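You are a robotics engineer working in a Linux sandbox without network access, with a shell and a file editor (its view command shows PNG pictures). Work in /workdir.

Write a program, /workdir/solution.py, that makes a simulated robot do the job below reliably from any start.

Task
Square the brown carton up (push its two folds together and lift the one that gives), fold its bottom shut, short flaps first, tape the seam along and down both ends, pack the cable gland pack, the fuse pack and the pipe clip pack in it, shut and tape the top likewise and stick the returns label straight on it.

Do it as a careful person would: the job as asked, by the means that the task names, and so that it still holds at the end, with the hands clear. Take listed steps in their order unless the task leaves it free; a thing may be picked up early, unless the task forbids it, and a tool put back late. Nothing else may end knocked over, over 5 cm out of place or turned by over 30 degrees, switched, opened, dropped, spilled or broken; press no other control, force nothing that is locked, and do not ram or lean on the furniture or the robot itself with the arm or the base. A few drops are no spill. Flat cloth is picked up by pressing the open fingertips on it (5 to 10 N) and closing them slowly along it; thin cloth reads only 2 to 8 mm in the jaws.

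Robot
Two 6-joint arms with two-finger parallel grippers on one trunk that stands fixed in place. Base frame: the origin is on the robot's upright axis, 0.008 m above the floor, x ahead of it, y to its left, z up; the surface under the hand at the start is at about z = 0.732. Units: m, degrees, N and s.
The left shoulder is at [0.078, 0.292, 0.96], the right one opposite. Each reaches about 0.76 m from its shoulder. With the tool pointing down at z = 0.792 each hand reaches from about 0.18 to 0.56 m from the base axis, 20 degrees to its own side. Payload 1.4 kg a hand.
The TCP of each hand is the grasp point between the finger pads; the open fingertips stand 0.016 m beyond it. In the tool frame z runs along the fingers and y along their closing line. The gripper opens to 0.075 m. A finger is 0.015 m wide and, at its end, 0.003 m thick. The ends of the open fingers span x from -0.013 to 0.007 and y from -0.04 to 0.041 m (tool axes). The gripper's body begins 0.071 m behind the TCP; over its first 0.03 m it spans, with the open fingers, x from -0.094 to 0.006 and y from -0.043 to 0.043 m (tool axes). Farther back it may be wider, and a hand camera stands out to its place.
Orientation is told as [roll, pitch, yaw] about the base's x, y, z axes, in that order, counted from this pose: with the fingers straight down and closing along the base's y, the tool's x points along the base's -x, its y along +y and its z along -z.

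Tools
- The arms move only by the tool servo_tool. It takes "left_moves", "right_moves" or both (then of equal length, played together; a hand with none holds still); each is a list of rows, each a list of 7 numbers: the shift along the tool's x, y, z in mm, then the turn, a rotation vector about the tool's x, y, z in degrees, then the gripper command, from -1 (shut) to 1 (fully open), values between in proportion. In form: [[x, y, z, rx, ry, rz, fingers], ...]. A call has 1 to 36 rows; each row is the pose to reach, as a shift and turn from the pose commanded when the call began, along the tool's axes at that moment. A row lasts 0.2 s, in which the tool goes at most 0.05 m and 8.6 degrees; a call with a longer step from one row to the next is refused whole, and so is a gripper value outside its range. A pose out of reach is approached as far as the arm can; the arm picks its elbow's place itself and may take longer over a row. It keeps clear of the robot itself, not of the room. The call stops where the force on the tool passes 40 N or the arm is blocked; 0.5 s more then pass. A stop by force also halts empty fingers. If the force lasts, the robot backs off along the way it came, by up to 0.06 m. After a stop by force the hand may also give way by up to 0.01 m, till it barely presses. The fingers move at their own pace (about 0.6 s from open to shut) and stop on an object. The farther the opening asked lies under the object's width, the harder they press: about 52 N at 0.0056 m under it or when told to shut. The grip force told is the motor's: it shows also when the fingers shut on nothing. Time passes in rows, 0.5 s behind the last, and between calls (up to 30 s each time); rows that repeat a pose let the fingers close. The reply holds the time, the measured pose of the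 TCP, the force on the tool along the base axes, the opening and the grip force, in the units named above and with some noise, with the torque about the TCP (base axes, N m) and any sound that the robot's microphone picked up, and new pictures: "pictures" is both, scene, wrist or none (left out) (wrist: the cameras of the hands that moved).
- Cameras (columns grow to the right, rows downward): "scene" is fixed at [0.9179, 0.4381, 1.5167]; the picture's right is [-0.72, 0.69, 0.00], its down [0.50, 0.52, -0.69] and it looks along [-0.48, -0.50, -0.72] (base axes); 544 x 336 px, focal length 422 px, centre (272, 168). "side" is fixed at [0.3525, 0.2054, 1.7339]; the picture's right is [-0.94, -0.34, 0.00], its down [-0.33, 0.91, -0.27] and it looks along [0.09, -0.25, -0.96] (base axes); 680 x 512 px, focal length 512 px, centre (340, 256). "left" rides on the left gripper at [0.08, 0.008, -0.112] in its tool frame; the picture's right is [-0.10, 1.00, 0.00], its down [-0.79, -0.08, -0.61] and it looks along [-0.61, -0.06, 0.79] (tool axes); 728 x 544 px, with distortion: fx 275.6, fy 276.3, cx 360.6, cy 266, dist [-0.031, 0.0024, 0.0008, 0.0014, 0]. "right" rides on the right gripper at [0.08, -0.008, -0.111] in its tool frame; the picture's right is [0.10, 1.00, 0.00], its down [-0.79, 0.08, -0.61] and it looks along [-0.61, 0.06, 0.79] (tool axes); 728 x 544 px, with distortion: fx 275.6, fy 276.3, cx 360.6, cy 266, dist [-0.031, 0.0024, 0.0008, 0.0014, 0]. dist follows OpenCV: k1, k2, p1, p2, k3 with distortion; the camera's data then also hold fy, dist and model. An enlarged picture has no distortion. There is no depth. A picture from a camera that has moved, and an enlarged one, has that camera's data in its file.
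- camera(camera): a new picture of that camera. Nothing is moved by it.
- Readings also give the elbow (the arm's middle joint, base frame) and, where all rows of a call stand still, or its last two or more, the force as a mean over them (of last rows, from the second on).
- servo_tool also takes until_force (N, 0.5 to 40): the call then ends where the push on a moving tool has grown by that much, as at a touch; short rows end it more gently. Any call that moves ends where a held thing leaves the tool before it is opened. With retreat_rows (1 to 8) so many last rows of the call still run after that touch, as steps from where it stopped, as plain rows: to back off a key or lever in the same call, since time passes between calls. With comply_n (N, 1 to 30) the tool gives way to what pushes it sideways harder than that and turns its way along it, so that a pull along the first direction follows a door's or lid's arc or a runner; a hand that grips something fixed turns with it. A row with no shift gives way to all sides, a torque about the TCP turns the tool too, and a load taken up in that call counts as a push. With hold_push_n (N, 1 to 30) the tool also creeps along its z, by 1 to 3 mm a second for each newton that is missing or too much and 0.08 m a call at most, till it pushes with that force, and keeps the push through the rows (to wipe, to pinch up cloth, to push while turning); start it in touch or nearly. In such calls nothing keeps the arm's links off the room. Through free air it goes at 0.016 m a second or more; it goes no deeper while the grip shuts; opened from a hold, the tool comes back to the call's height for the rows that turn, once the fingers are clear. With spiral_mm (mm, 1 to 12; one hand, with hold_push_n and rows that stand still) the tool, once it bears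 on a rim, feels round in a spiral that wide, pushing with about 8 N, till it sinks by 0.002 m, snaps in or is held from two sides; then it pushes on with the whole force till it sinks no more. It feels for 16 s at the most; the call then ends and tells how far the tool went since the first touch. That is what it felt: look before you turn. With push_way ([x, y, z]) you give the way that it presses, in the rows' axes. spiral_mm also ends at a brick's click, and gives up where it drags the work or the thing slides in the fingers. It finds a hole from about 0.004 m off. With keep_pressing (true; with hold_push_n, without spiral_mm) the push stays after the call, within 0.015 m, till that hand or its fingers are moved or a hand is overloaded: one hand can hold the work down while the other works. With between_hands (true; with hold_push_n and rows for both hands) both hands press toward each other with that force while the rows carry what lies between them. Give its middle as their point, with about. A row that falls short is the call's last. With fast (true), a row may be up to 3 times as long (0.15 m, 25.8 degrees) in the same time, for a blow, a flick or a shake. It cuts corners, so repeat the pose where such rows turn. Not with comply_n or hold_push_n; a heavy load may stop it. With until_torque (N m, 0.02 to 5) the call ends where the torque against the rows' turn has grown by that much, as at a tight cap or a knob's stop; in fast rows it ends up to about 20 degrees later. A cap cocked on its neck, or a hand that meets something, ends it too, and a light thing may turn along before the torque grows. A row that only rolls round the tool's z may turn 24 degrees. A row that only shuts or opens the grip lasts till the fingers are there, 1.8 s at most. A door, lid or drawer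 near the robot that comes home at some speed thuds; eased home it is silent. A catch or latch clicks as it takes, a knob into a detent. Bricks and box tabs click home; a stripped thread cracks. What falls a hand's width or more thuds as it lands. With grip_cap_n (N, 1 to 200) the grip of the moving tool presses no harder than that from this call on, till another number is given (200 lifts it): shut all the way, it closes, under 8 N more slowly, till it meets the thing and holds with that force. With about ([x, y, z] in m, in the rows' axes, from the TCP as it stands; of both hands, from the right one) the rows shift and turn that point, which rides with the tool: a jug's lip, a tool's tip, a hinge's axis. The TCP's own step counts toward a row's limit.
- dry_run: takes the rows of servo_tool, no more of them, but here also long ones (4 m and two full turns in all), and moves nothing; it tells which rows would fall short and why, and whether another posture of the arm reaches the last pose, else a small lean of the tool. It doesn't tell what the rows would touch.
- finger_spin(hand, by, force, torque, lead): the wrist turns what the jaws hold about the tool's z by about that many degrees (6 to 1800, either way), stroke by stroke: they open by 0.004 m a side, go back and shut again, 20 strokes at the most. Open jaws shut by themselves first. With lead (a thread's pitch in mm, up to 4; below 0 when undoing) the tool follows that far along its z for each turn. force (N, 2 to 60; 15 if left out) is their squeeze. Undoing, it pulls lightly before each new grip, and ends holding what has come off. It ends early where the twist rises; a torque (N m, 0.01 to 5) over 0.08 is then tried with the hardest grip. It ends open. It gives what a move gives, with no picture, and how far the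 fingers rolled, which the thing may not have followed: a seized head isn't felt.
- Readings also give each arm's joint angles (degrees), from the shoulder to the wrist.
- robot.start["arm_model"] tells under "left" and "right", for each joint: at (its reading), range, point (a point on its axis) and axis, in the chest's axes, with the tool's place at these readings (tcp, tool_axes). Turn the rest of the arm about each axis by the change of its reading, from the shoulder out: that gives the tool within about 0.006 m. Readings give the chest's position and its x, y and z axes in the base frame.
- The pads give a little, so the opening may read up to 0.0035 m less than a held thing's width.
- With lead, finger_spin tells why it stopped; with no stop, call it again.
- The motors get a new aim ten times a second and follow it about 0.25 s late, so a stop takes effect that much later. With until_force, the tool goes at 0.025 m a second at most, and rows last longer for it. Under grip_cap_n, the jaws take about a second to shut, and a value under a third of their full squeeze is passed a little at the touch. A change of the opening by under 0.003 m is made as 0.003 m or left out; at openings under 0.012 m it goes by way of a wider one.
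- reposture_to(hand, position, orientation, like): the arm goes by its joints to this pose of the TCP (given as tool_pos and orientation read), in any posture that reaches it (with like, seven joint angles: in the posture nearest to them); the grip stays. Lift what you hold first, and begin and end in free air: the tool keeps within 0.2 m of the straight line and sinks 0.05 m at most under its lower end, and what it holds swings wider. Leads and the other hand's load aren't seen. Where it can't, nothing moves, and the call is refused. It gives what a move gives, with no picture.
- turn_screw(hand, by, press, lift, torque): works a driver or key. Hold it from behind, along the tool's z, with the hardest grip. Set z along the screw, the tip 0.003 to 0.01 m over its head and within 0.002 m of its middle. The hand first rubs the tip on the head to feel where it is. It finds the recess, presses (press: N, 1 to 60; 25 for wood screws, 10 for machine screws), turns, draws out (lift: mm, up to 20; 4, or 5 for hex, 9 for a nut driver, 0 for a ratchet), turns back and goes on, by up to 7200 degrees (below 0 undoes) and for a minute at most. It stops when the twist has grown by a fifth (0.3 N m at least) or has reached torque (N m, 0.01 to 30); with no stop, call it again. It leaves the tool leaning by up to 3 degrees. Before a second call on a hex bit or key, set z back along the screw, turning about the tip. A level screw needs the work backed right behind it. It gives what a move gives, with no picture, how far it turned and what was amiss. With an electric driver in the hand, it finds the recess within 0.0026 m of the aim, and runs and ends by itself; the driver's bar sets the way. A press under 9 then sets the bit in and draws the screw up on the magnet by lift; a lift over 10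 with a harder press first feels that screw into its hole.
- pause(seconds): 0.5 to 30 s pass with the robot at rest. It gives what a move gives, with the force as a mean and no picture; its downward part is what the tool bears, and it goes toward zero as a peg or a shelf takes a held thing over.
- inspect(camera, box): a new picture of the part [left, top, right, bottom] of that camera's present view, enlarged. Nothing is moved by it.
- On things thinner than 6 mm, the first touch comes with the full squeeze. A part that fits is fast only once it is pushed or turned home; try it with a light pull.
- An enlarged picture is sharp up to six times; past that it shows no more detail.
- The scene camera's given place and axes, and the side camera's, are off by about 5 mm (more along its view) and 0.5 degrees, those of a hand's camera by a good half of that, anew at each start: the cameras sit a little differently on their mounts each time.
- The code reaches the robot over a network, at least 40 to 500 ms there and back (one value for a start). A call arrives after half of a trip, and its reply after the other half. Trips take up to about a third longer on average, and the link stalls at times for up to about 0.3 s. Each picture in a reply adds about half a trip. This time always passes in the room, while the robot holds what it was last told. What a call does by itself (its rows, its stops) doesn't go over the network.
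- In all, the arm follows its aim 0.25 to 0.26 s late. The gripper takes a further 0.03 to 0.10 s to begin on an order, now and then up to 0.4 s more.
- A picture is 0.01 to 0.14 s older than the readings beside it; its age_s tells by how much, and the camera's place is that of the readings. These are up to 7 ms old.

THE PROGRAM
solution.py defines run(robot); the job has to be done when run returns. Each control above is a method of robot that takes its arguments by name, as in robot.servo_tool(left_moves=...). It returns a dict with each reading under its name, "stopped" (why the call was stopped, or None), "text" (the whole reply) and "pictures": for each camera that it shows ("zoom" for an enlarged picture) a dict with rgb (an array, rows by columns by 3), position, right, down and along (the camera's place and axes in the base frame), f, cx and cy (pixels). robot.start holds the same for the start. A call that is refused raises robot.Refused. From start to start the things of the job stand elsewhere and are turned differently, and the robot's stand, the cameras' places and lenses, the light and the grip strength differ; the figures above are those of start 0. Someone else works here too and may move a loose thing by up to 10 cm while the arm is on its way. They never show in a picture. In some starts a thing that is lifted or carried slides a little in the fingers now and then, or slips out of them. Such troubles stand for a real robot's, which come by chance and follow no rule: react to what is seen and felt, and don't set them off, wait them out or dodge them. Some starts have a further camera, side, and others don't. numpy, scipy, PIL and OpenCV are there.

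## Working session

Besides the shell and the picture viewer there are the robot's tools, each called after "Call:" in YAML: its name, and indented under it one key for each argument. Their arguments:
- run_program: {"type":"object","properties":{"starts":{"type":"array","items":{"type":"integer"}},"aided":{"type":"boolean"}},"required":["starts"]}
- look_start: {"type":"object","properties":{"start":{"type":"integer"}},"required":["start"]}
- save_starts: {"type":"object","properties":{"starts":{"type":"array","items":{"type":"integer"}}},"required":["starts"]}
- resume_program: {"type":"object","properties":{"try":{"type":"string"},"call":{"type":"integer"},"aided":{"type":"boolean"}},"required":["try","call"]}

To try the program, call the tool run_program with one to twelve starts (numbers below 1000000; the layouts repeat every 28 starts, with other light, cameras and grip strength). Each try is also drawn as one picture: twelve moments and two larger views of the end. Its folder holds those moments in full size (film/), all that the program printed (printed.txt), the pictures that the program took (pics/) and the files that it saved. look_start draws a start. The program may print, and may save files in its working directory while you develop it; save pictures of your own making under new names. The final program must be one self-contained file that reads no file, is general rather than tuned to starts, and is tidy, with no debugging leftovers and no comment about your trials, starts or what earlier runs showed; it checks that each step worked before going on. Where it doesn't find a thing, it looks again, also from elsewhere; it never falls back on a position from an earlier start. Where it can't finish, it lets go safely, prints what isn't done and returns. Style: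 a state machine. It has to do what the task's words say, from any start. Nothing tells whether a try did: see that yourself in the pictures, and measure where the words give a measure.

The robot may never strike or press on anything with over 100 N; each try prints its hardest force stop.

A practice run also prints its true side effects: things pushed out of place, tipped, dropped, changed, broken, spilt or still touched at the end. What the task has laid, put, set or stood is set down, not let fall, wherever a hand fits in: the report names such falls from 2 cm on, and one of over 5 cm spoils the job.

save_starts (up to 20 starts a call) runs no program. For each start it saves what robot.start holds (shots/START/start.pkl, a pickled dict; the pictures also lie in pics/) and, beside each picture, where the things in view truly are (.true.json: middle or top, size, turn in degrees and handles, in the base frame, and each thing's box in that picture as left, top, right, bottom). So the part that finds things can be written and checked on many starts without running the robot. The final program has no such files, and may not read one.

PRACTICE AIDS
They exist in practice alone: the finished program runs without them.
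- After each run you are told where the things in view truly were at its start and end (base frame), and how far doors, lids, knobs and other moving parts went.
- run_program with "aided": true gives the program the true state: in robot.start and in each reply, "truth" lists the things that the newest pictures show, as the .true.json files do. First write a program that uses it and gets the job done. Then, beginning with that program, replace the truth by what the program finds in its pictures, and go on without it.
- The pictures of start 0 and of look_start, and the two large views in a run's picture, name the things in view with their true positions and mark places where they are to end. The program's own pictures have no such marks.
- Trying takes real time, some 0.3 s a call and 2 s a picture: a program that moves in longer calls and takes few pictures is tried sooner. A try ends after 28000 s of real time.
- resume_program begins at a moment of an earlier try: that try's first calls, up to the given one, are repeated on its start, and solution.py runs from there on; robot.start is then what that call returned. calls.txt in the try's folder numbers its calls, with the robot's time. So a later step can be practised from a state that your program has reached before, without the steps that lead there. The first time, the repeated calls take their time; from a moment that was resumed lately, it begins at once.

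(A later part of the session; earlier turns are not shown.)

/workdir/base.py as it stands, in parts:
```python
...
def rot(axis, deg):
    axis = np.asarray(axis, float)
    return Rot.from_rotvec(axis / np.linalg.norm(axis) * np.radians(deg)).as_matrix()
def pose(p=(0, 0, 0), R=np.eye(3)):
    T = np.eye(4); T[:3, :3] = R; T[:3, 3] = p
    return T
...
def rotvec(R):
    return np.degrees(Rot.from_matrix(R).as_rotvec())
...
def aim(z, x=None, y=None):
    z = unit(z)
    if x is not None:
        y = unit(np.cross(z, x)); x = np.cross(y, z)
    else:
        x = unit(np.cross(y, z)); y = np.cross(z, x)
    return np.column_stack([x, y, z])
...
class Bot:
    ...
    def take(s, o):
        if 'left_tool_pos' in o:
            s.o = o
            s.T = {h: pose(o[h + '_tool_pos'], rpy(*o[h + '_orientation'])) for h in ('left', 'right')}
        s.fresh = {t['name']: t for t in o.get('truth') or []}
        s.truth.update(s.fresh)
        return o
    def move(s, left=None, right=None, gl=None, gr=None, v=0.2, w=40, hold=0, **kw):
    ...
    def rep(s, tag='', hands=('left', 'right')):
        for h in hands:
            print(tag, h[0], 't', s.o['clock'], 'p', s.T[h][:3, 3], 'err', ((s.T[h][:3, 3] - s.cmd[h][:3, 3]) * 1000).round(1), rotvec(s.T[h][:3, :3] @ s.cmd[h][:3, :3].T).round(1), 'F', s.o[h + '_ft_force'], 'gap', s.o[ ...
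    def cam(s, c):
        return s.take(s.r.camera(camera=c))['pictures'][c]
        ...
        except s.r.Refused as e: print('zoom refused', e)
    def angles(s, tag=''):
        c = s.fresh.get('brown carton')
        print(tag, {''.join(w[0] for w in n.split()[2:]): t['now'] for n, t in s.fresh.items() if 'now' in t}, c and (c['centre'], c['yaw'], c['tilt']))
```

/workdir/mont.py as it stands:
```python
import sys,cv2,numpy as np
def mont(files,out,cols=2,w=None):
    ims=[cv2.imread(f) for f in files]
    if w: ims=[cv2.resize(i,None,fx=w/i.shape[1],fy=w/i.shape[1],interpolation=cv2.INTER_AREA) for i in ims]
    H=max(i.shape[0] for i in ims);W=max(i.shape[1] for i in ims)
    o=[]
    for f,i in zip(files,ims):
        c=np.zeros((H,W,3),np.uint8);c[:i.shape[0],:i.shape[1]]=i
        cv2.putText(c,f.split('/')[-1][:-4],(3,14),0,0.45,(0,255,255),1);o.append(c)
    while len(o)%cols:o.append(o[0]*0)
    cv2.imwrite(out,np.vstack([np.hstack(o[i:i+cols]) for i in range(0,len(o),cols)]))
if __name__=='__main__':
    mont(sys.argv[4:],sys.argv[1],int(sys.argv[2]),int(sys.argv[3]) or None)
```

Call:
run_program:
  starts: [6]
  aided: true

```text
start 6: the program ran to its end; ended at 33 s after 19 calls; force stops 0; side effects: none; picture: runs/005_start6/film.png
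truly, at the start (base frame, m): brown carton middle [0.503, -0.051, 0.732], turned -94.0 degrees; cable gland pack middle [0.375, 0.173, 0.75], turned -36.0 degrees; brown carton inside top [0.458, -0.047, 0.809], turned -94.0 degrees; fuse pack middle [0.494, 0.211, 0.74], turned -42.0 degrees; pipe clip pack middle [0.522, 0.359, 0.749], turned -63.0 degrees; returns label middle [0.668, 0.221, 0.806], turned -63.0 degrees; brown carton front bottom flap middle [0.414, -0.044, 0.732], turned to 0.0 degrees (shut 90.0, open 0.0); brown carton left bottom flap middle [0.421, -0.009, 0.739], turned to 0.0 degrees (shut 90.0, open 0.0); brown carton back bottom flap middle [0.403, -0.193, 0.741], turned to 0.0 degrees (shut 90.0, open 0.0); brown carton right bottom flap middle [0.404, -0.229, 0.735], turned to -0.0 degrees (shut 90.0, open 0.0); brown carton left wall middle [0.506, -0.016, 0.739], turned to 2.0 degrees (shut 90.0, open 0.0); brown carton back wall middle [0.491, -0.2, 0.741], turned to 178.0 degrees (shut 90.0, open 0.0); brown carton right wall middle [0.488, -0.236, 0.735], turned to 2.0 degrees (shut 90.0, open 0.0); brown carton left top flap middle [0.59, -0.022, 0.739], turned to 0.0 degrees (shut 90.0, open 0.0); brown carton front top flap middle [0.591, -0.058, 0.732], turned to 0.0 degrees (shut 90.0, open 0.0); brown carton back top flap middle [0.58, -0.207, 0.741], turned to 0.0 degrees (shut 90.0, open 0.0)
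truly, at the end (base frame, m): brown carton middle [0.503, -0.051, 0.732], turned -94.0 degrees; cable gland pack middle [0.375, 0.173, 0.75], turned -36.0 degrees; brown carton inside top [0.458, -0.047, 0.809], turned -94.0 degrees; fuse pack middle [0.494, 0.211, 0.74], turned -42.0 degrees; pipe clip pack middle [0.522, 0.359, 0.749], turned -63.0 degrees; returns label middle [0.668, 0.221, 0.806], turned -63.0 degrees; brown carton right wall middle [0.488, -0.236, 0.735], turned to 2.0 degrees (shut 90.0, open 0.0); brown carton back wall middle [0.491, -0.2, 0.741], turned to 178.0 degrees (shut 90.0, open 0.0); brown carton right top flap middle [0.573, -0.242, 0.735], turned to -0.0 degrees (shut 90.0, open 0.0); brown carton back top flap middle [0.58, -0.207, 0.741], turned to 0.0 degrees (shut 90.0, open 0.0); brown carton right bottom flap middle [0.404, -0.229, 0.735], turned to -0.0 degrees (shut 90.0, open 0.0); brown carton back bottom flap middle [0.403, -0.193, 0.741], turned to 0.0 degrees (shut 90.0, open 0.0); blue tape gun middle [0.676, -0.382, 0.759], turned 36.0 degrees; brown carton front top flap middle [0.591, -0.058, 0.732], turned to 0.0 degrees (shut 90.0, open 0.0); brown carton front bottom flap middle [0.414, -0.044, 0.732], turned to 0.0 degrees (shut 90.0, open 0.0); brown carton left wall middle [0.506, -0.016, 0.739], turned to 2.0 degrees (shut 90.0, open 0.0)
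truly, parts that move: brown carton front bottom flap turns from 90 (shut) to 0 (open) degrees: 0 at the start, 0 to 0 on the way, 0 at the end; brown carton left bottom flap turns from 90 (shut) to 0 (open) degrees: 0 at the start, 0 to 0 on the way, 0 at the end; brown carton back bottom flap turns from 90 (shut) to 0 (open) degrees: 0 at the start, 0 to 0 on the way, 0 at the end; brown carton right bottom flap turns from 90 (shut) to 0 (open) degrees: -0 at the start, -0 to -0 on the way, -0 at the end; brown carton left wall turns from 90 (shut) to 0 (open) degrees: 2 at the start, 2 to 2 on the way, 2 at the end; brown carton back wall turns from 90 (shut) to 0 (open) degrees: 178 at the start, 178 to 178 on the way, 178 at the end; brown carton right wall turns from 90 (shut) to 0 (open) degrees: 2 at the start, 2 to 2 on the way, 2 at the end; brown carton left top flap turns from 90 (shut) to 0 (open) degrees: 0 at the start, 0 to 0 on the way, 0 at the end
.95] err [-0.2 -0.1 -0.1] [0.3 0.4 0.3] F [1.9, -1.0, 0.6] gap 0.0749
 r t 5.7 p [ 0.5   -0.099  0.953] err [0.3 1.3 3. ] [ 0.4 -0.2 -0.2] F [-0.1, 0.4, 0.5] gap 0.0
 l t 9.3 p [0.35 0.3  0.95] err [-0.2 -0.1 -0.1] [0.3 0.4 0.3] F [1.6, -0.8, 0.4] gap 0.0749
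 r t 9.3 p [ 0.5   -0.099  0.953] err [0.2 1.4 2.8] [-0.2 -0.2 -0.1] F [-1.0, 0.6, 1.3] gap 0.0
left (array([ -1.357,  -3.082, 113.982,  52.174,  80.171, -29.573]), np.float64(0.1850356628382971)) [-1.4, -3.1, 0.0, 114.1, 52.1, 80.1, -29.6]
right (array([ 29.93 ,  30.236, 142.882, -83.349, 120.029,  89.684]), np.float64(0.29421108900505405)) [29.9, 30.3, 0.0, 142.8, -83.4, 120.0, 89.7]
 l t 14.9 p [0.449 0.2   0.901] err [-0.6  0.4  1.1] [-0.5  0.1 -0.3] F [-3.0, 0.9, -0.7] gap 0.0749
 r t 14.9 p [ 0.4   -0.201  0.851] err [-0.4 -0.7  1.4] [ 0.5 -0.3 -0.4] F [-0.8, -0.8, -0.3] gap 0.0
 l t 17.5 p [0.35  0.299 0.946] err [ 0.3 -0.7 -3.7] [0.3 0.4 0.3] F [3.1, -0.2, -0.2] gap 0.0749
 r t 17.5 p [ 0.499 -0.297  0.948] err [-0.6  2.7 -2.5] [-0.   0.7  0.3] F [3.2, -0.1, -0.1] gap 0.0
 l t 20.2 p [0.449 0.201 0.901] err [-1.3  0.8  0.9] [-0.3 -0.  -0.2] F [-0.9, 0.6, 0.7] gap 0.0749
 r t 20.2 p [ 0.4   -0.201  0.851] err [-0.5 -0.9  1.1] [ 0.1 -0.1 -0.6] F [-3.9, -1.4, -0.7] gap 0.0
 l t 22.9 p [0.351 0.3   0.946] err [ 0.8 -0.4 -3.6] [0.3 0.3 0.4] F [0.7, -0.7, -1.6] gap 0.0749
 r t 22.9 p [ 0.5   -0.299  0.948] err [ 0.3  1.4 -2.4] [-0.1  0.6  0.8] F [1.6, -0.3, 1.8] gap 0.0
 l t 25.5 p [0.448 0.2   0.902] err [-1.8  0.4  1.6] [-0.5 -0.  -0.2] F [0.4, 1.9, 0.8] gap 0.0749
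 r t 25.5 p [ 0.399 -0.202  0.851] err [-0.8 -2.1  0.8] [ 0.2 -0.3 -0.5] F [-3.8, -0.8, -0.4] gap 0.0
 l t 28.1 p [0.351 0.3   0.947] err [ 1.2  0.  -3. ] [0.3 0.3 0.2] F [0.4, -0.8, -0.3] gap 0.0749
 r t 28.1 p [ 0.5   -0.298  0.947] err [ 0.5  2.2 -3. ] [-0.1  0.5  0.6] F [3.2, 0.5, -0.1] gap 0.0
 r t 29.1 p [ 0.5   -0.298  0.948] err [ 0.2  2.1 -4. ] [-0.1  0.4  0.6] F [1.7, 0.3, -0.1] gap 0.0
 r t 30.1 p [ 0.5   -0.298  0.949] err [-0.2  2.3 -5.3] [-0.1  0.4  0.6] F [1.0, 0.9, -0.8] gap 0.0
 r t 31.1 p [ 0.499 -0.298  0.95 ] err [-0.6  2.4 -6.5] [-0.1  0.4  0.6] F [0.4, 0.0, -1.7] gap 0.0
 r t 32.1 p [ 0.498 -0.298  0.949] err [-1.7  2.1 -9. ] [-0.1  0.8  0.6] F [-0.2, 0.8, -1.7] gap 0.0
 r t 33.1 p [ 0.498 -0.298  0.951] err [-1.7  2.2 -8.7] [-0.1  0.7  0.6] F [-0.5, 0.6, -1.0] gap 0.0
right hand would fall short: row 1 (row 1: the arm is stretched; short by 0.071 m and 0.0 degrees; no clear posture reaches the last pose from here)
```

```bash
cd /workdir; cat > last.sh <<'E'
#!/bin/bash
ls -dt /workdir/runs/* | head -1
E
chmod +x last.sh; d=$(./last.sh); head -45 $d/printed.txt;  python3 mont.py v/m.png 2 0 $(ls $d/pics/*zoom*.png)
```

```text
left (array([11.28 ,  7.285, 87.118, 85.576, 90.412, 11.18 ]), np.float64(0.10215056463671063)) [11.2, 7.3, 0.0, 87.2, 85.5, 90.4, 11.2]
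right (array([44.452, 17.703, 91.665, 70.559, 90.211, 44.352]), np.float64(0.11469860983583002)) [44.5, 17.7, 0.0, 91.7, 70.6, 90.2, 44.4]
clock: 3.1
left_tool_pos: [0.3498, 0.2999, 0.9499]
left_orientation: [0.1, -19.6, -29.7]
left_ft_force: [2.7, -0.4, 0.8]
left_torque: [0.04, 0.03, 0.07]
left_finger_gap: 0.0749
left_grasp_force: 0.0
left_joint angles: [-1.4, -3.1, 0.0, 114.1, 52.1, 80.1, -29.6]
left_elbow: [0.0659, 0.3, 1.2239]
right_tool_pos: [0.5001, -0.0983, 0.9548]
right_orientation: [111.1, -89.5, -111.2]
right_ft_force: [0.1, -0.6, 1.4]
right_torque: [-0.01, 0.07, -0.04]
right_finger_gap: 0.0749
right_grasp_force: 0.0
right_joint angles: [36.4, 22.4, 0.0, 136.2, -68.8, 126.6, 0.4]
right_elbow: [0.1571, -0.2281, 1.204]
left joints allow a turn about the tool's z of: [90.0, -160.0]
right joints allow a turn about the tool's z of: [110.0, -110.0]
chest position: [-0.0001, -0.0, 0.9598]
chest axes: [[1.0, 0.0, 0.0], [0.0, 1.0, 0.0], [0.0, 0.0, 1.0]]
['stopped', 'text', 'clock', 'left_tool_pos', 'left_orientation', 'left_ft_force', 'left_torque', 'left_finger_gap', 'left_grasp_force', 'left_joint angles', 'left_elbow', 'right_tool_pos', 'right_orientation', 'right_ft_force', 'right_torque', 'right_finger_gap', 'right_grasp_force', 'right_joint angles', 'right_elbow', "left joints allow a turn about the tool's z of", "right joints allow a turn about the tool's z of", 'chest position', 'chest axes', 'truth', 'pictures']
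16
 l t 3.1 p [0.35 0.3  0.95] err [-0.2 -0.1 -0.1] [0.3 0.3 0.3] F [2.7, -0.4, 0.8] gap 0.0749
 r t 3.1 p [ 0.5   -0.098  0.955] err [0.1 1.7 4.8] [ 0.5 -0.2 -0.1] F [0.1, -0.6, 1.4] gap 0.0749
left (array([ -1.388,  -3.159, 114.067,  52.083,  80.112, -29.589]), np.float64(0.18533068014874915)) [-1.4, -3.1, 0.0, 114.1, 52.1, 80.1, -29.6]
right (array([ 36.393,  22.361, 136.191, -68.775, 126.493,   0.333]), np.float64(0.2674251482897765)) [36.4, 22.4, 0.0, 136.2, -68.8, 126.6, 0.4]
 l t 5.7 p [0.35 0.3  0.95] err [-0.2 -0.1 -0.1] [0.3 0.4 0.3] F [1.9, -1.0, 0.6] gap 0.0749
 r t 5.7 p [ 0.5   -0.099  0.953] err [0.3 1.3 3. ] [ 0.4 -0.2 -0.2] F [-0.1, 0.4, 0.5] gap 0.0
 l t 9.3 p [0.35 0.3  0.95] err [-0.2 -0.1 -0.1] [0.3 0.4 0.3] F [1.6, -0.8, 0.4] gap 0.0749
 r t 9.3 p [ 0.5   -0.099  0.953] err [0.2 1.4 2.8] [-0.2 -0.2 -0.1] F [-1.0, 0.6, 1.3] gap 0.0
left (array([ -1.357,  -3.082, 113.982,  52.174,  80.171, -29.573]), np.float64(0.1850356628382971)) [-1.4, -3.1, 0.0, 114.1, 52.1, 80.1, -29.6]
right (array([ 29.93 ,  30.236, 142.882, -83.349, 120.029,  89.684]), np.float64(0.29421108900505405)) [29.9, 30.3, 0.0, 142.8, -83.4, 120.0, 89.7]
 l t 14.9 p [0.449 0.2   0.901] err [-0.6  0.4  1.1] [-0.5  0.1 -0.3] F [-3.0, 0.9, -0.7] gap 0.0749
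 r t 14.9 p [ 0.4   -0.201  0.851] err [-0.4 -0.7  1.4] [ 0.5 -0.3 -0.4] F [-0.8, -0.8, -0.3] gap 0.0
 l t 17.5 p [0.35  0.299 0.946] err [ 0.3 -0.7 -3.7] [0.3 0.4 0.3] F [3.1, -0.2, -0.2] gap 0.0749
 r t 17.5 p [ 0.499 -0.297  0.948] err [-0.6  2.7 -2.5] [-0.   0.7  0.3] F [3.2, -0.1, -0.1] gap 0.0
 l t 20.2 p [0.449 0.201 0.901] err [-1.3  0.8  0.9] [-0.3 -0.  -0.2] F [-0.9, 0.6, 0.7] gap 0.0749
 r t 20.2 p [ 0.4   -0.201  0.851] err [-0.5 -0.9  1.1] [ 0.1 -0.1 -0.6] F [-3.9, -1.4, -0.7] gap 0.0
 l t 22.9 p [0.351 0.3   0.946] err [ 0.8 -0.4 -3.6] [0.3 0.3 0.4] F [0.7, -0.7, -1.6] gap 0.0749
 r t 22.9 p [ 0.5   -0.299  0.948] err [ 0.3  1.4 -2.4] [-0.1  0.6  0.8] F [1.6, -0.3, 1.8] gap 0.0
 l t 25.5 p [0.448 0.2   0.902] err [-1.8  0.4  1.6] [-0.5 -0.  -0.2] F [0.4, 1.9, 0.8] gap 0.0749
 r t 25.5 p [ 0.399 -0.202  0.851] err [-0.8 -2.1  0.8] [ 0.2 -0.3 -0.5] F [-3.8, -0.8, -0.4] gap 0.0
```

View /workdir/v/m.png

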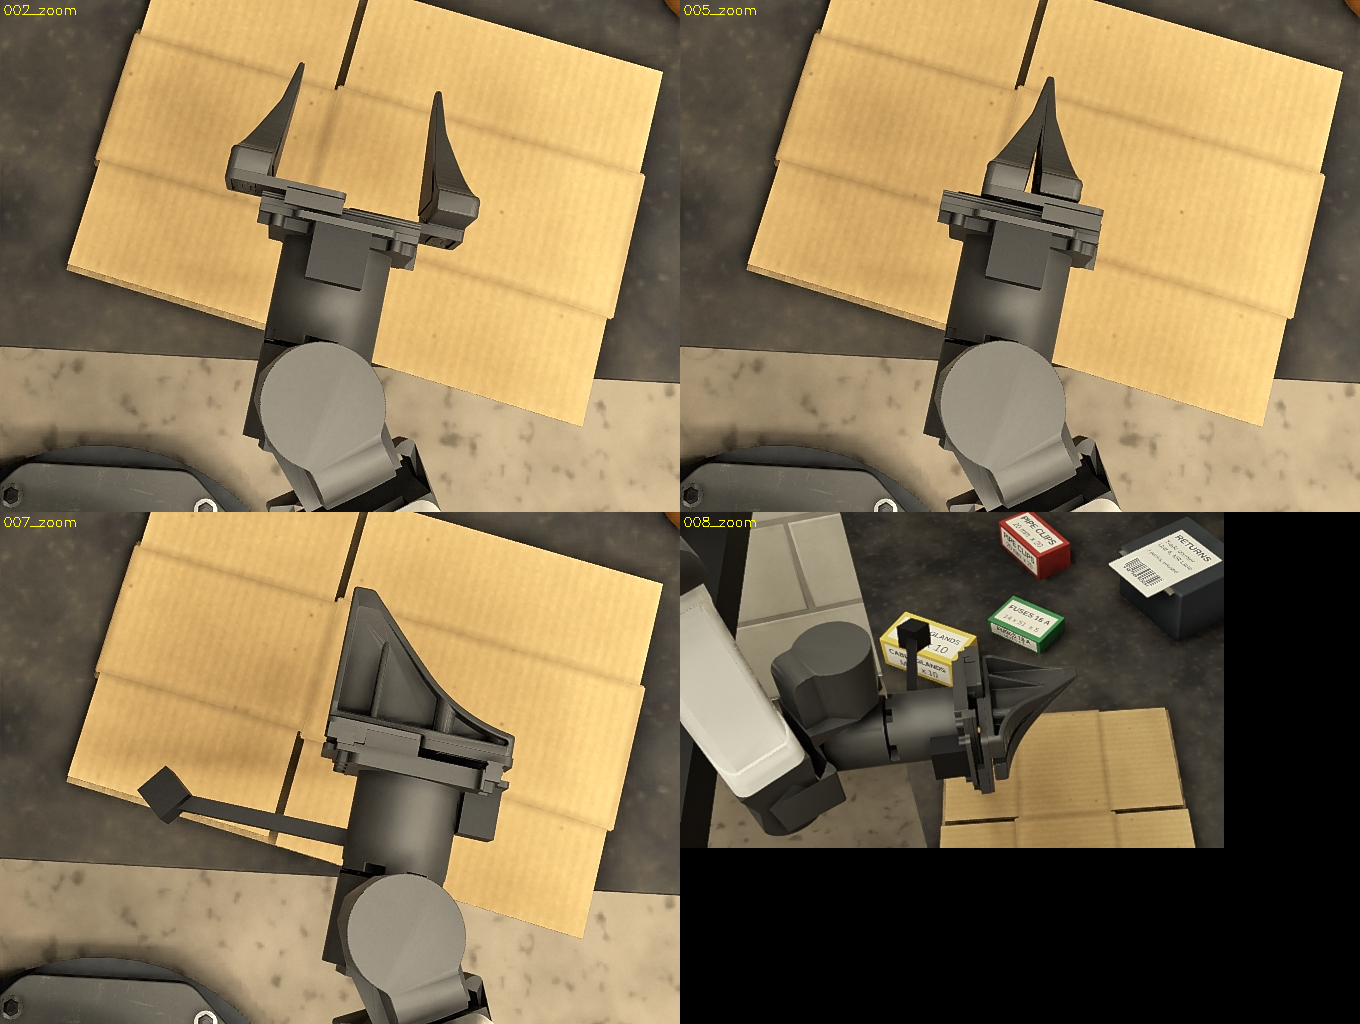

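```bash
cd /workdir; cat >> base.py <<'E'
_log = open('log.txt', 'w'); _print = print
def print(*a): _print(*a, file=_log, flush=True)
def carton_frame(b):
    c = b.truth['brown carton']
    return pose(np.array(c['centre']) - [0, 0, .002], rot(Z, c['yaw']))
E
cat > e2.py <<'E'
def run(robot):
    b = Bot(robot)
    C = carton_frame(b)
    def tip(p, R): return C @ pose(np.array(p) - R @ [-0.003, 0, 0.016], R)
    t = np.radians(50)
    RL = aim([np.sin(t), 0, -np.cos(t)], x=[0, -1, 0])
    t = np.radians(25)
    RR = aim([-np.sin(t), 0, -np.cos(t)], x=[0, -1, 0])
    b.move(left=tip([-0.13, 0, 0.12], RL), right=tip([0.28, 0, 0.12], RR), gl=0, gr=0); b.rep()
    for z in (0.02, 0.005, 0, -0.005, -0.01, -0.015, -0.005):
        b.move(left=tip([-0.13, 0, z], RL), right=tip([0.28, 0, z], RR), v=0.1); b.rep(z)
    b.cam('scene'); b.cam('left'); b.cam('right')
    for x in (0.01, 0, -0.005, -0.01):
        b.move(left=tip([-0.112 - x, 0, -0.003], RL), right=tip([0.262 + x, 0, -0.003], RR), v=0.05); b.rep(x); b.angles()
    b.cam('scene'); b.angles()
    for a in (5, 10, 15, 20, 30, 40, 50, 60, 75, 90):
        r = 0.14 - 0.02 * a / 90
        b.move(right=tip([0.112 + r * np.cos(np.radians(a)), 0, r * np.sin(np.radians(a))], rot(Y, a * 0.4) @ RR), v=0.1); b.rep(a, ['right']); b.angles()
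        if a in (20, 50, 90): b.cam('scene'); b.angles()
    b.move(right=tip([0.25, 0, 0.2], RR), v=0.1); b.cam('scene'); b.angles()
E
cat base.py e2.py > solution.py
cat > show.sh <<'E'
#!/bin/bash
# show.sh cols width pattern
d=$(/workdir/last.sh); python3 /workdir/mont.py /workdir/v/m.png $1 $2 $(ls $d/pics/*.png | grep -v '/000_' | grep -E "${3:-.}")
E
chmod +x show.sh
```

```text
(no output)
```

Call:
run_program:
  starts: [22]
  aided: true

```text
start 22: the program ran to its end; ended at 29 s after 31 calls; force stops 0; side effects: pk glands is still touched; picture: runs/006_start22/film.png
truly, at the start (base frame, m): brown carton middle [0.388, 0.018, 0.744], turned -83.0 degrees; cable gland pack middle [0.334, 0.222, 0.762], turned -67.0 degrees; brown carton inside top [0.344, 0.013, 0.821], turned -83.0 degrees; fuse pack middle [0.437, 0.199, 0.752], turned -172.0 degrees; pipe clip pack middle [0.287, 0.366, 0.761], turned -46.0 degrees; returns label middle [0.553, 0.252, 0.817], turned -97.0 degrees; brown carton front bottom flap middle [0.3, 0.008, 0.744], turned to 0.0 degrees (shut 90.0, open 0.0); brown carton left bottom flap middle [0.299, 0.043, 0.751], turned to 0.0 degrees (shut 90.0, open 0.0); brown carton back bottom flap middle [0.318, -0.141, 0.753], turned to 0.0 degrees (shut 90.0, open 0.0); brown carton right bottom flap middle [0.326, -0.176, 0.747], turned to -0.0 degrees (shut 90.0, open 0.0); brown carton left wall middle [0.384, 0.053, 0.751], turned to 2.0 degrees (shut 90.0, open 0.0); brown carton back wall middle [0.406, -0.13, 0.753], turned to 178.0 degrees (shut 90.0, open 0.0); brown carton right wall middle [0.411, -0.166, 0.747], turned to 2.0 degrees (shut 90.0, open 0.0); brown carton front top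 flap middle [0.476, 0.029, 0.744], turned to 0.0 degrees (shut 90.0, open 0.0); brown carton left top flap middle [0.468, 0.064, 0.751], turned to 0.0 degrees (shut 90.0, open 0.0); brown carton back top flap middle [0.494, -0.12, 0.753], turned to 0.0 degrees (shut 90.0, open 0.0)
truly, at the end (base frame, m): brown carton middle [0.388, 0.025, 0.744], turned -84.0 degrees; cable gland pack middle [0.338, 0.206, 0.773], turned -67.0 degrees; brown carton inside top [0.343, 0.02, 0.821], turned -84.0 degrees; fuse pack middle [0.437, 0.199, 0.752], turned -172.0 degrees; pipe clip pack middle [0.287, 0.366, 0.761], turned -46.0 degrees; returns label middle [0.553, 0.252, 0.817], turned -97.0 degrees; brown carton left wall middle [0.384, 0.059, 0.751], turned to 2.0 degrees (shut 90.0, open 0.0); brown carton left top flap middle [0.468, 0.069, 0.751], turned to 0.0 degrees (shut 90.0, open 0.0); brown carton left bottom flap middle [0.299, 0.05, 0.751], turned to 0.0 degrees (shut 90.0, open 0.0); brown carton front top flap middle [0.476, 0.034, 0.744], turned to 0.0 degrees (shut 90.0, open 0.0); brown carton front bottom flap middle [0.299, 0.015, 0.744], turned to 0.0 degrees (shut 90.0, open 0.0); brown carton right wall middle [0.408, -0.159, 0.747], turned to 2.0 degrees (shut 90.0, open 0.0); brown carton back wall middle [0.404, -0.124, 0.753], turned to 178.0 degrees (shut 90.0, open 0.0); label feeder middle [0.579, 0.249, 0.78], turned -97.0 degrees; brown carton right bottom flap middle [0.324, -0.169, 0.747], turned to -0.0 degrees (shut 90.0, open 0.0); brown carton right top flap middle [0.492, -0.15, 0.747], turned to -0.0 degrees (shut 90.0, open 0.0)
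truly, parts that move: brown carton front bottom flap turns from 90 (shut) to 0 (open) degrees: 0 at the start, 0 to 0 on the way, 0 at the end; brown carton left bottom flap turns from 90 (shut) to 0 (open) degrees: 0 at the start, 0 to 0 on the way, 0 at the end; brown carton back bottom flap turns from 90 (shut) to 0 (open) degrees: 0 at the start, 0 to 0 on the way, 0 at the end; brown carton right bottom flap turns from 90 (shut) to 0 (open) degrees: -0 at the start, -0 to -0 on the way, -0 at the end; brown carton left wall turns from 90 (shut) to 0 (open) degrees: 2 at the start, 2 to 2 on the way, 2 at the end; brown carton back wall turns from 90 (shut) to 0 (open) degrees: 178 at the start, 178 to 178 on the way, 178 at the end; brown carton right wall turns from 90 (shut) to 0 (open) degrees: 2 at the start, 2 to 2 on the way, 2 at the end; brown carton front top flap turns from 90 (shut) to 0 (open) degrees: 0 at the start, 0 to 0 on the way, 0 at the end
```

```bash
cd /workdir; cat $(./last.sh)/log.txt | tr -d "'" ; ./show.sh 3 544
```

```text
 l t 2.5 p [0.369 0.159 0.875] err [1.6 0.6 2.7] [ 0.6 -0.8 -0.4] F [0.9, 0.1, 0.7] gap 0.0
 r t 2.5 p [ 0.419 -0.269  0.879] err [-0.5 -1.9  2.3] [-0.5 -0.3 -0.1] F [-0.5, 0.1, 0.1] gap 0.0
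0.02 l t 4.2 p [0.37  0.16  0.776] err [2.5 0.9 3.7] [ 0.6 -0.5 -0.3] F [-0.2, -0.9, 1.5] gap 0.0
0.02 r t 4.2 p [ 0.42  -0.269  0.78 ] err [ 0.5 -1.5  3.5] [-0.4 -0.6 -0.1] F [-1.6, -0.4, 1.0] gap 0.0
0.005 l t 5.1 p [0.371 0.156 0.774] err [ 2.9 -3.1 16.4] [-2.2 -0.6 -0.3] F [-1.9, 1.5, 5.9] gap 0.0
0.005 r t 5.1 p [ 0.421 -0.268  0.765] err [ 1.4 -1.   3.7] [-0.5 -0.6 -0.1] F [0.7, 0.3, 1.0] gap 0.0
0 l t 6.1 p [0.372 0.153 0.773] err [ 4.  -5.3 21. ] [-3.5 -0.2 -0.3] F [-1.2, 0.4, 7.4] gap 0.0
0 r t 6.1 p [ 0.421 -0.268  0.761] err [ 1.2 -1.3  4.1] [-0.4 -0.5 -0. ] F [0.6, -0.7, 1.4] gap 0.0
-0.005 l t 7.0 p [0.372 0.151 0.773] err [ 4.5 -7.3 25.3] [-4.5 -0.2 -0.3] F [-1.0, 0.4, 8.9] gap 0.0
-0.005 r t 7.0 p [ 0.422 -0.269  0.757] err [ 2.  -1.8  5.4] [-0.4 -0.7 -0.1] F [-0.5, -0.6, 4.3] gap 0.0
-0.01 l t 7.9 p [0.373 0.148 0.772] err [  5.7 -10.3  30.2] [-5.9 -0.4 -0.5] F [-1.7, -0.1, 10.8] gap 0.0
-0.01 r t 7.9 p [ 0.422 -0.269  0.757] err [ 2.5 -2.1 10.1] [-0.4 -0.8 -0.2] F [-1.7, 0.7, 2.2] gap 0.0
-0.015 l t 8.8 p [0.373 0.148 0.772] err [  5.6 -10.6  35.1] [-6.5 -0.1 -0.3] F [-1.8, 1.5, 13.8] gap 0.0
-0.015 r t 8.8 p [ 0.423 -0.268  0.756] err [ 2.6 -0.9 14.4] [-0.2 -0.7 -0.1] F [-1.2, -0.1, 6.5] gap 0.0
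-0.005 l t 9.8 p [0.373 0.148 0.773] err [  5.6 -10.6  25.8] [-6.5 -0.1 -0.3] F [0.0, -0.2, 9.5] gap 0.0
-0.005 r t 9.8 p [ 0.422 -0.268  0.757] err [ 1.9 -1.   5.3] [-0.2 -0.5 -0.1] F [0.8, -0.9, 3.7] gap 0.0
0.01 l t 11.7 p [0.374 0.146 0.773] err [ 5.7 -4.8 23.7] [-5.4  0.6  0.4] F [1.8, 2.6, 7.7] gap 0.0
0.01 r t 11.7 p [ 0.422 -0.266  0.757] err [ 3.2 -7.4  3.5] [-0.3 -0.5 -0.4] F [1.6, -2.1, 2.2] gap 0.0
 {lw: 2.0, rw: 2.0, ltf: 0.0, lbf: 0.0, rbf: -0.0, bw: 178.0, ftf: 0.0, fbf: 0.0, bbf: 0.0, btf: 0.0} ([0.388, 0.018, 0.744], -83.0, 0)
0 l t 12.7 p [0.377 0.137 0.771] err [ 7.  -3.8 21.9] [-4.6  0.2  0.3] F [0.6, 3.9, 8.6] gap 0.0
0 r t 12.7 p [ 0.423 -0.26   0.757] err [  4.8 -10.5   3.7] [-1.2 -0.8 -0.6] F [1.6, -4.2, 1.3] gap 0.0
 {lw: 2.0, rw: 2.0, ltf: 0.0, lbf: 0.0, rbf: -0.0, bw: 178.0, ftf: 0.0, fbf: 0.0, btf: 0.0, bbf: 0.0} ([0.388, 0.018, 0.744], -83.0, 0)
-0.005 l t 13.6 p [0.378 0.133 0.771] err [ 7.7 -2.7 21.3] [-4.2  0.3  0.6] F [1.6, 4.8, 7.8] gap 0.0
-0.005 r t 13.6 p [ 0.423 -0.259  0.757] err [  5.5 -14.3   3.8] [-1.6 -1.  -0.7] F [3.2, -4.0, 3.1] gap 0.0
 {lw: 2.0, rw: 2.0, ltf: 0.0, lbf: 0.0, rbf: -0.0, bw: 178.0, ftf: 0.0, fbf: 0.0, btf: 0.0, bbf: 0.0} ([0.388, 0.018, 0.744], -83.0, 0)
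-0.01 l t 14.5 p [0.379 0.127 0.77 ] err [ 7.5 -4.  20.8] [-3.9  0.1  0.4] F [0.9, 2.9, 7.0] gap 0.0
-0.01 r t 14.5 p [ 0.423 -0.254  0.757] err [  6.4 -14.8   3.8] [-2.  -1.  -0.6] F [2.8, -3.8, 2.6] gap 0.0
 {lw: 2.0, rw: 2.0, ltf: 0.0, lbf: 0.0, rbf: -0.0, bw: 178.0, ftf: 0.0, fbf: 0.0, btf: 0.0, bbf: 0.0} ([0.388, 0.018, 0.744], -83.0, 0)
 {lw: 2.0, rw: 2.0, ltf: 0.0, lbf: 0.0, rbf: -0.0, bw: 178.0, ftf: 0.0, fbf: 0.0, btf: 0.0, bbf: 0.0} ([0.388, 0.018, 0.744], -83.0, 0)
5 r t 15.8 p [ 0.417 -0.244  0.763] err [ 0.2 -6.3 -5.5] [-0.9  0.3 -0.5] F [2.5, -0.8, -0.7] gap 0.0
 {lw: 2.0, rw: 2.0, ltf: 0.0, bw: 178.0, rbf: -0.0, lbf: 0.0, ftf: 0.0, bbf: 0.0, fbf: 0.0, btf: 0.0} ([0.388, 0.02, 0.744], -83.0, 0)
10 r t 16.7 p [ 0.413 -0.239  0.774] err [-3.  -3.6 -5.5] [-0.9  0.6 -0.2] F [0.0, -0.9, -1.1] gap 0.0
 {lw: 2.0, rw: 2.0, ltf: 0.0, lbf: 0.0, bw: 178.0, rbf: -0.0, ftf: 0.0, fbf: 0.0, bbf: 0.0, btf: 0.0} ([0.388, 0.025, 0.744], -84.0, 0)
15 r t 17.6 p [ 0.412 -0.235  0.786] err [-3.4 -2.4 -5.4] [-0.6  1.   0. ] F [1.4, 0.1, -1.6] gap 0.0
 {lw: 2.0, rw: 2.0, ltf: 0.0, bw: 178.0, lbf: 0.0, rbf: -0.0, ftf: 0.0, fbf: 0.0, bbf: 0.0, btf: 0.0} ([0.388, 0.025, 0.744], -84.0, 0)
20 r t 18.6 p [ 0.411 -0.23   0.796] err [-3.8 -0.9 -5.7] [-0.4  1.3 -0.2] F [-1.4, 0.6, -1.9] gap 0.0
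 {lw: 2.0, rw: 2.0, ltf: 0.0, bw: 178.0, lbf: 0.0, rbf: -0.0, ftf: 0.0, bbf: 0.0, fbf: 0.0, btf: 0.0} ([0.388, 0.025, 0.744], -84.0, 0)
 {lw: 2.0, rw: 2.0, ltf: 0.0, bw: 178.0, lbf: 0.0, rbf: -0.0, ftf: 0.0, bbf: 0.0, fbf: 0.0, btf: 0.0} ([0.388, 0.025, 0.744], -84.0, 0)
30 r t 20.1 p [ 0.41  -0.22   0.815] err [-3.4 -2.5 -6.1] [-0.6  0.9 -0.2] F [-1.4, 0.7, -0.9] gap 0.0
 {lw: 2.0, rw: 2.0, ltf: 0.0, bw: 178.0, lbf: 0.0, rbf: -0.0, ftf: 0.0, bbf: 0.0, fbf: 0.0, btf: 0.0} ([0.388, 0.025, 0.744], -84.0, 0)
40 r t 21.4 p [ 0.41  -0.206  0.833] err [-1.8 -2.1 -5.5] [-0.4  0.9 -0.1] F [3.0, -1.5, -1.0] gap 0.0
 {lw: 2.0, rw: 2.0, ltf: 0.0, bw: 178.0, lbf: 0.0, rbf: -0.0, ftf: 0.0, fbf: 0.0, bbf: 0.0, btf: 0.0} ([0.388, 0.025, 0.744], -84.0, 0)
50 r t 22.6 p [ 0.41  -0.19   0.848] err [-0.3 -2.6 -4. ] [-0.4  0.2  0. ] F [-0.2, 0.6, -0.7] gap 0.0
 {lw: 2.0, rw: 2.0, ltf: 0.0, bw: 178.0, lbf: 0.0, rbf: -0.0, ftf: 0.0, fbf: 0.0, btf: 0.0, bbf: 0.0} ([0.388, 0.025, 0.744], -84.0, 0)
 {lw: 2.0, rw: 2.0, ltf: 0.0, bw: 178.0, lbf: 0.0, rtf: -0.0, rbf: -0.0, ftf: 0.0, fbf: 0.0, btf: 0.0} ([0.388, 0.025, 0.744], -84.0, 0)
60 r t 24.1 p [ 0.408 -0.171  0.858] err [ 0.1 -2.3 -4.7] [-0.6  0.4  0. ] F [0.5, 0.5, -0.1] gap 0.0
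 {lw: 2.0, ltf: 0.0, rw: 2.0, bw: 178.0, lbf: 0.0, ftf: 0.0, rtf: -0.0, rbf: -0.0, btf: 0.0, fbf: 0.0} ([0.388, 0.025, 0.744], -84.0, 0)
75 r t 25.2 p [ 0.405 -0.14   0.867] err [ 0.5 -2.  -3.3] [-0.6  0.4  0. ] F [2.6, -0.8, -0.4] gap 0.0
 {lw: 2.0, ltf: 0.0, bw: 178.0, lbf: 0.0, rw: 2.0, ftf: 0.0, btf: 0.0, fbf: 0.0, bbf: 0.0, rtf: -0.0} ([0.388, 0.025, 0.744], -84.0, 0)
90 r t 26.3 p [ 0.401 -0.11   0.868] err [ 0.7 -3.  -1.7] [-0.5 -0.1 -0.2] F [3.1, -1.8, -2.0] gap 0.0
 {lw: 2.0, ltf: 0.0, bw: 178.0, lbf: 0.0, rw: 2.0, ftf: 0.0, btf: 0.0, fbf: 0.0, bbf: 0.0, rtf: -0.0} ([0.388, 0.025, 0.744], -84.0, 0)
 {lw: 2.0, ltf: 0.0, bw: 178.0, lbf: 0.0, rw: 2.0, ftf: 0.0, btf: 0.0, fbf: 0.0, bbf: 0.0, rtf: -0.0} ([0.388, 0.025, 0.744], -84.0, 0)
 {lw: 2.0, ltf: 0.0, lbf: 0.0, ftf: 0.0, fbf: 0.0, rw: 2.0, bw: 178.0, rbf: -0.0, rtf: -0.0} ([0.388, 0.025, 0.744], -84.0, 0)
```

View /workdir/v/m.png

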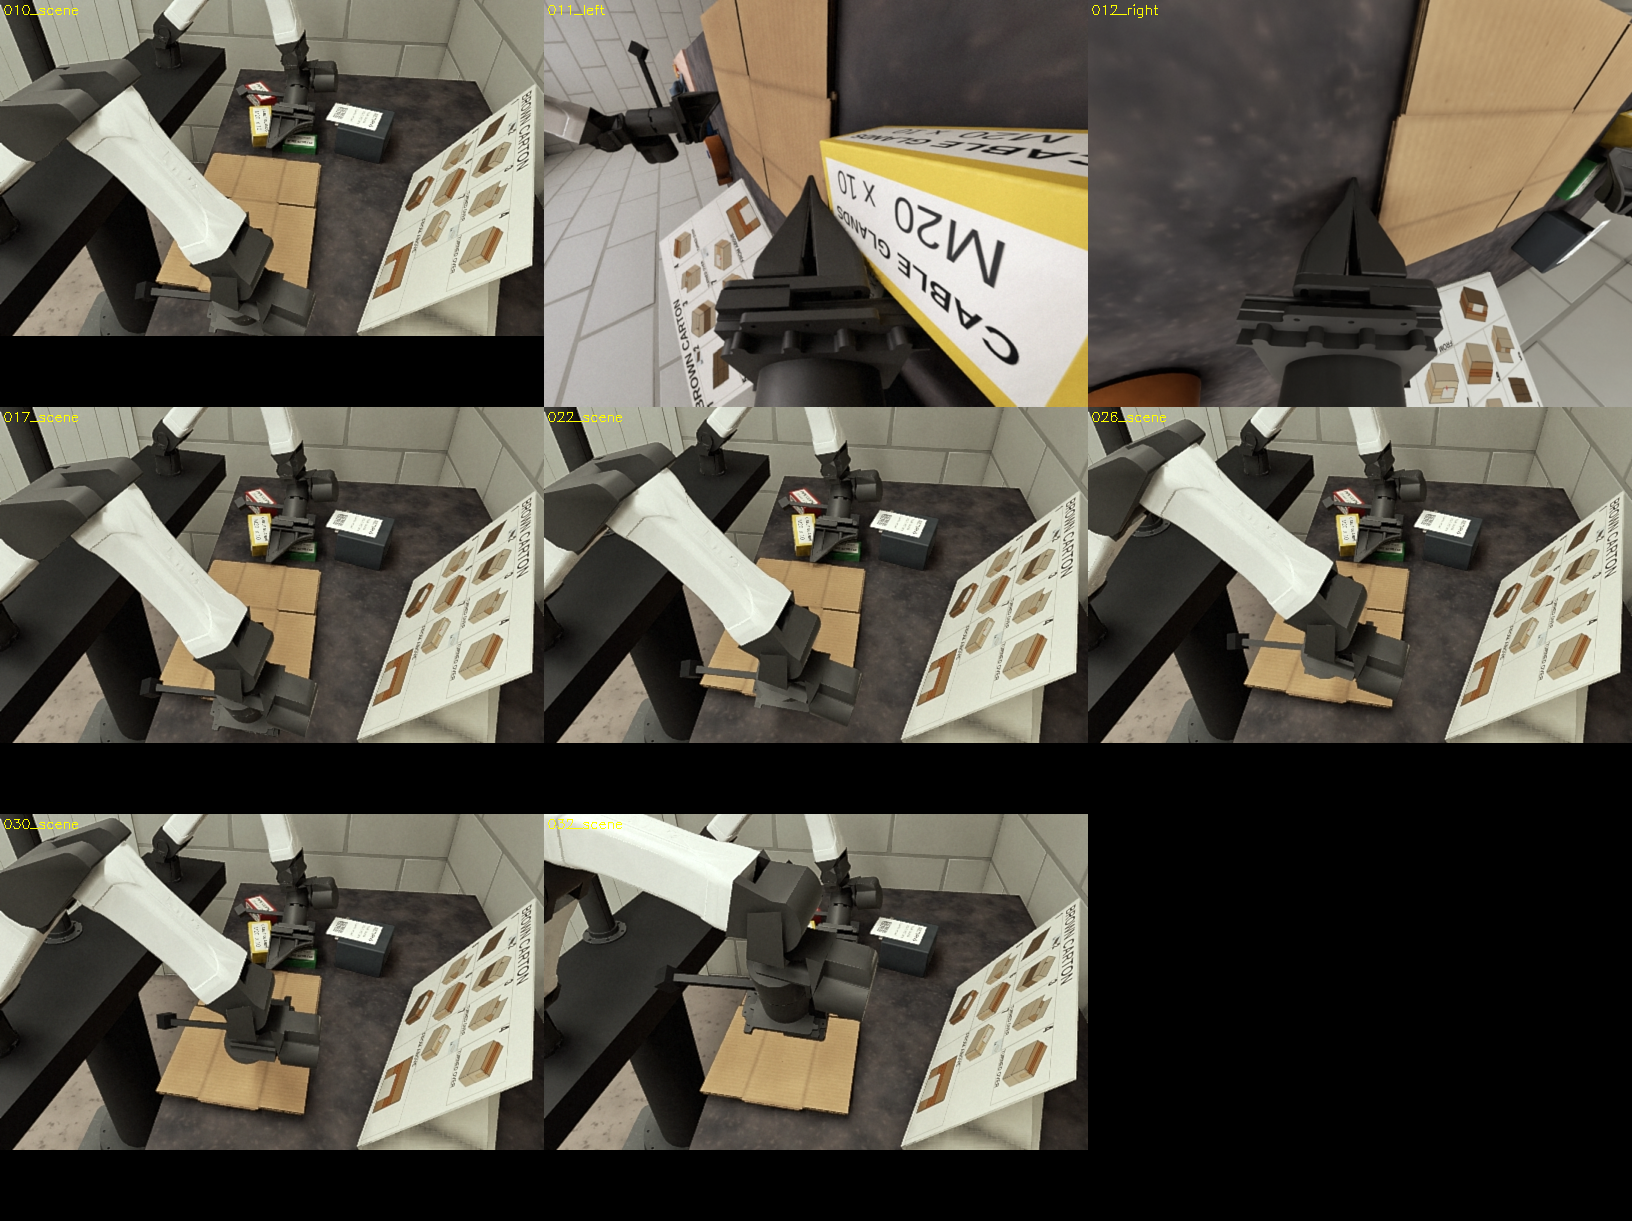

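```bash
cd /workdir; python3 - <<'E'
s=open('base.py').read()
i=s.index("    def angles"); j=s.index("_log =")
s=s[:i]+'''    def angles(s, tag=''):
        c = s.fresh.get('brown carton')
        d = {''.join(w[0] for w in n.split()[2:]): t['now'] for n, t in s.fresh.items() if 'now' in t}
        w = d.get('lw', d.get('rw', 180 - d.get('bw', 999)))
        print('    ', tag, 'wall', w, ' '.join(f'{k}={v:.0f}' for k, v in sorted(d.items()) if k[-1] == 'f' and abs(v) > 1), c and (c['centre'], c['yaw'], c['tilt']))
'''+s[j:]
s=s.replace("""print(tag, h[0], 't', s.o['clock'], 'p', s.T[h][:3, 3], 'err', ((s.T[h][:3, 3] - s.cmd[h][:3, 3]) * 1000).round(1), rotvec(s.T[h][:3, :3] @ s.cmd[h][:3, :3].T).round(1), 'F', s.o[h + '_ft_force'], 'gap', s.o[h + '_finger_gap'])""",
"""f = lambda v: ','.join(f'{x:.0f}' for x in v)
            print(tag, h[0], 'p', f(s.T[h][:3, 3] * 1000), 'e', f((s.T[h][:3, 3] - s.cmd[h][:3, 3]) * 1000), '|', f(rotvec(s.T[h][:3, :3] @ s.cmd[h][:3, :3].T)), 'F', f(s.o[h + '_ft_force']), 'g', round(s.o[h + '_finger_gap'] * 1000, 1))""")
open('base.py','w').write(s)
E
cat > e2.py <<'E'
def run(robot):
    b = Bot(robot)
    C = carton_frame(b)
    def tip(p, R): return C @ pose(np.array(p) - R @ [-0.003, 0, 0.016], R)
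    t = np.radians(50)
    RL = aim([np.sin(t), 0, -np.cos(t)], x=[0, -1, 0])
    t = np.radians(30)
    RR = aim([-np.sin(t), 0, -np.cos(t)], x=[0, -1, 0])
    b.move(left=tip([-0.13, 0, 0.12], RL), right=tip([0.275, 0, 0.12], RR), gl=0, gr=0)
    b.move(left=tip([-0.125, 0, -0.008], RL), right=tip([0.275, 0, -0.008], RR), v=0.1); b.rep()
    for x in (-0.005, -0.02):
        b.move(left=tip([-0.112 - x, 0, -0.004], RL), right=tip([0.262 + x, 0, -0.002], RR), v=0.05); b.rep(x); b.angles()
    b.cam('left'); b.cam('right')
    for a in (5, 10, 20, 30, 45, 60, 75, 90):
        r = 0.125
        b.move(right=tip([0.112 + r * np.cos(np.radians(a)), 0, r * np.sin(np.radians(a))], rot(Y, a * 0.4) @ RR), v=0.1); b.rep(a, ['right']); b.angles()
        if a in (20, 90): b.cam('scene'); b.cam('right')
    b.move(right=tip([0.25, 0, 0.2], RR), v=0.1); b.angles()
    b.take(robot.pause(seconds=5)); b.angles()
E
cat base.py e2.py > solution.py
```

```text
(no output)
```

Call:
run_program:
  starts: [15]
  aided: true

```text
start 15: the program ran to its end; ended at 23 s after 20 calls; force stops 0; side effects: pk carton left is still touched; picture: runs/007_start15/film.png
truly, at the start (base frame, m): brown carton middle [0.476, -0.08, 0.74], turned -91.0 degrees; cable gland pack middle [0.307, 0.097, 0.758], turned -174.0 degrees; brown carton inside top [0.432, -0.08, 0.817], turned -91.0 degrees; fuse pack middle [0.309, 0.205, 0.748], turned -107.0 degrees; pipe clip pack middle [0.458, 0.253, 0.757], turned -90.0 degrees; returns label middle [0.566, 0.209, 0.813], turned -63.0 degrees; brown carton left bottom flap middle [0.392, -0.044, 0.746], turned to 0.0 degrees (shut 90.0, open 0.0); brown carton front bottom flap middle [0.387, -0.079, 0.74],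 turned to 0.0 degrees (shut 90.0, open 0.0); brown carton back bottom flap middle [0.385, -0.229, 0.749], turned to 0.0 degrees (shut 90.0, open 0.0); label feeder middle [0.589, 0.221, 0.776], turned -63.0 degrees; brown carton left wall middle [0.477, -0.045, 0.746], turned to 2.0 degrees (shut 90.0, open 0.0); brown carton right bottom flap middle [0.389, -0.264, 0.742], turned to -0.0 degrees (shut 90.0, open 0.0); brown carton back wall middle [0.474, -0.23, 0.749], turned to 178.0 degrees (shut 90.0, open 0.0); brown carton left top flap middle [0.562, -0.046, 0.746], turned to 0.0 degrees (shut 90.0, open 0.0); brown carton right wall middle [0.473, -0.265, 0.742], turned to 2.0 degrees (shut 90.0, open 0.0); brown carton front top flap middle [0.565, -0.082, 0.74], turned to 0.0 degrees (shut 90.0, open 0.0)
truly, at the end (base frame, m): brown carton middle [0.48, -0.067, 0.744], turned -90.0 degrees; cable gland pack middle [0.307, 0.097, 0.758], turned -174.0 degrees; brown carton inside top [0.439, -0.066, 0.822], turned -90.0 degrees; fuse pack middle [0.309, 0.205, 0.748], turned -107.0 degrees; pipe clip pack middle [0.458, 0.253, 0.757], turned -90.0 degrees; returns label middle [0.566, 0.209, 0.813], turned -63.0 degrees; brown carton left wall middle [0.481, -0.031, 0.75], turned to 2.0 degrees (shut 90.0, open 0.0); brown carton left top flap middle [0.566, -0.032, 0.747], turned to -0.7 degrees (shut 90.0, open 0.0); brown carton left bottom flap middle [0.396, -0.031, 0.754], turned to 0.2 degrees (shut 90.0, open 0.0); brown carton front top flap middle [0.569, -0.067, 0.741], turned to 1.2 degrees (shut 90.0, open 0.0); brown carton front bottom flap middle [0.391, -0.066, 0.747], turned to -0.2 degrees (shut 90.0, open 0.0); brown carton right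 wall middle [0.479, -0.252, 0.747], turned to 2.0 degrees (shut 90.0, open 0.0); brown carton back wall middle [0.48, -0.216, 0.753], turned to 178.0 degrees (shut 90.0, open 0.0); brown carton right bottom flap middle [0.394, -0.251, 0.75], turned to -0.2 degrees (shut 90.0, open 0.0); brown carton back bottom flap middle [0.391, -0.216, 0.756], turned to 0.5 degrees (shut 90.0, open 0.0); brown carton right top flap middle [0.564, -0.252, 0.743], turned to 0.8 degrees (shut 90.0, open 0.0)
truly, parts that move: brown carton left bottom flap turns from 90 (shut) to 0 (open) degrees: 0 at the start, 0 to 0.2 on the way, 0.2 at the end; brown carton front bottom flap turns from 90 (shut) to 0 (open) degrees: 0 at the start, -0.2 to 0 on the way, -0.2 at the end; brown carton back bottom flap turns from 90 (shut) to 0 (open) degrees: 0 at the start, 0 to 0.5 on the way, 0.5 at the end; brown carton left wall turns from 90 (shut) to 0 (open) degrees: 2 at the start, 2 to 2 on the way, 2 at the end; brown carton right bottom flap turns from 90 (shut) to 0 (open) degrees: -0 at the start, -0.2 to -0 on the way, -0.2 at the end; brown carton back wall turns from 90 (shut) to 0 (open) degrees: 178 at the start, 178 to 178 on the way, 178 at the end; brown carton left top flap turns from 90 (shut) to 0 (open) degrees: 0 at the start, -0.7 to 0 on the way, -0.7 at the end; brown carton right wall turns from 90 (shut) to 0 (open) degrees: 2 at the start, 2 to 2 on the way, 2 at the end
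```

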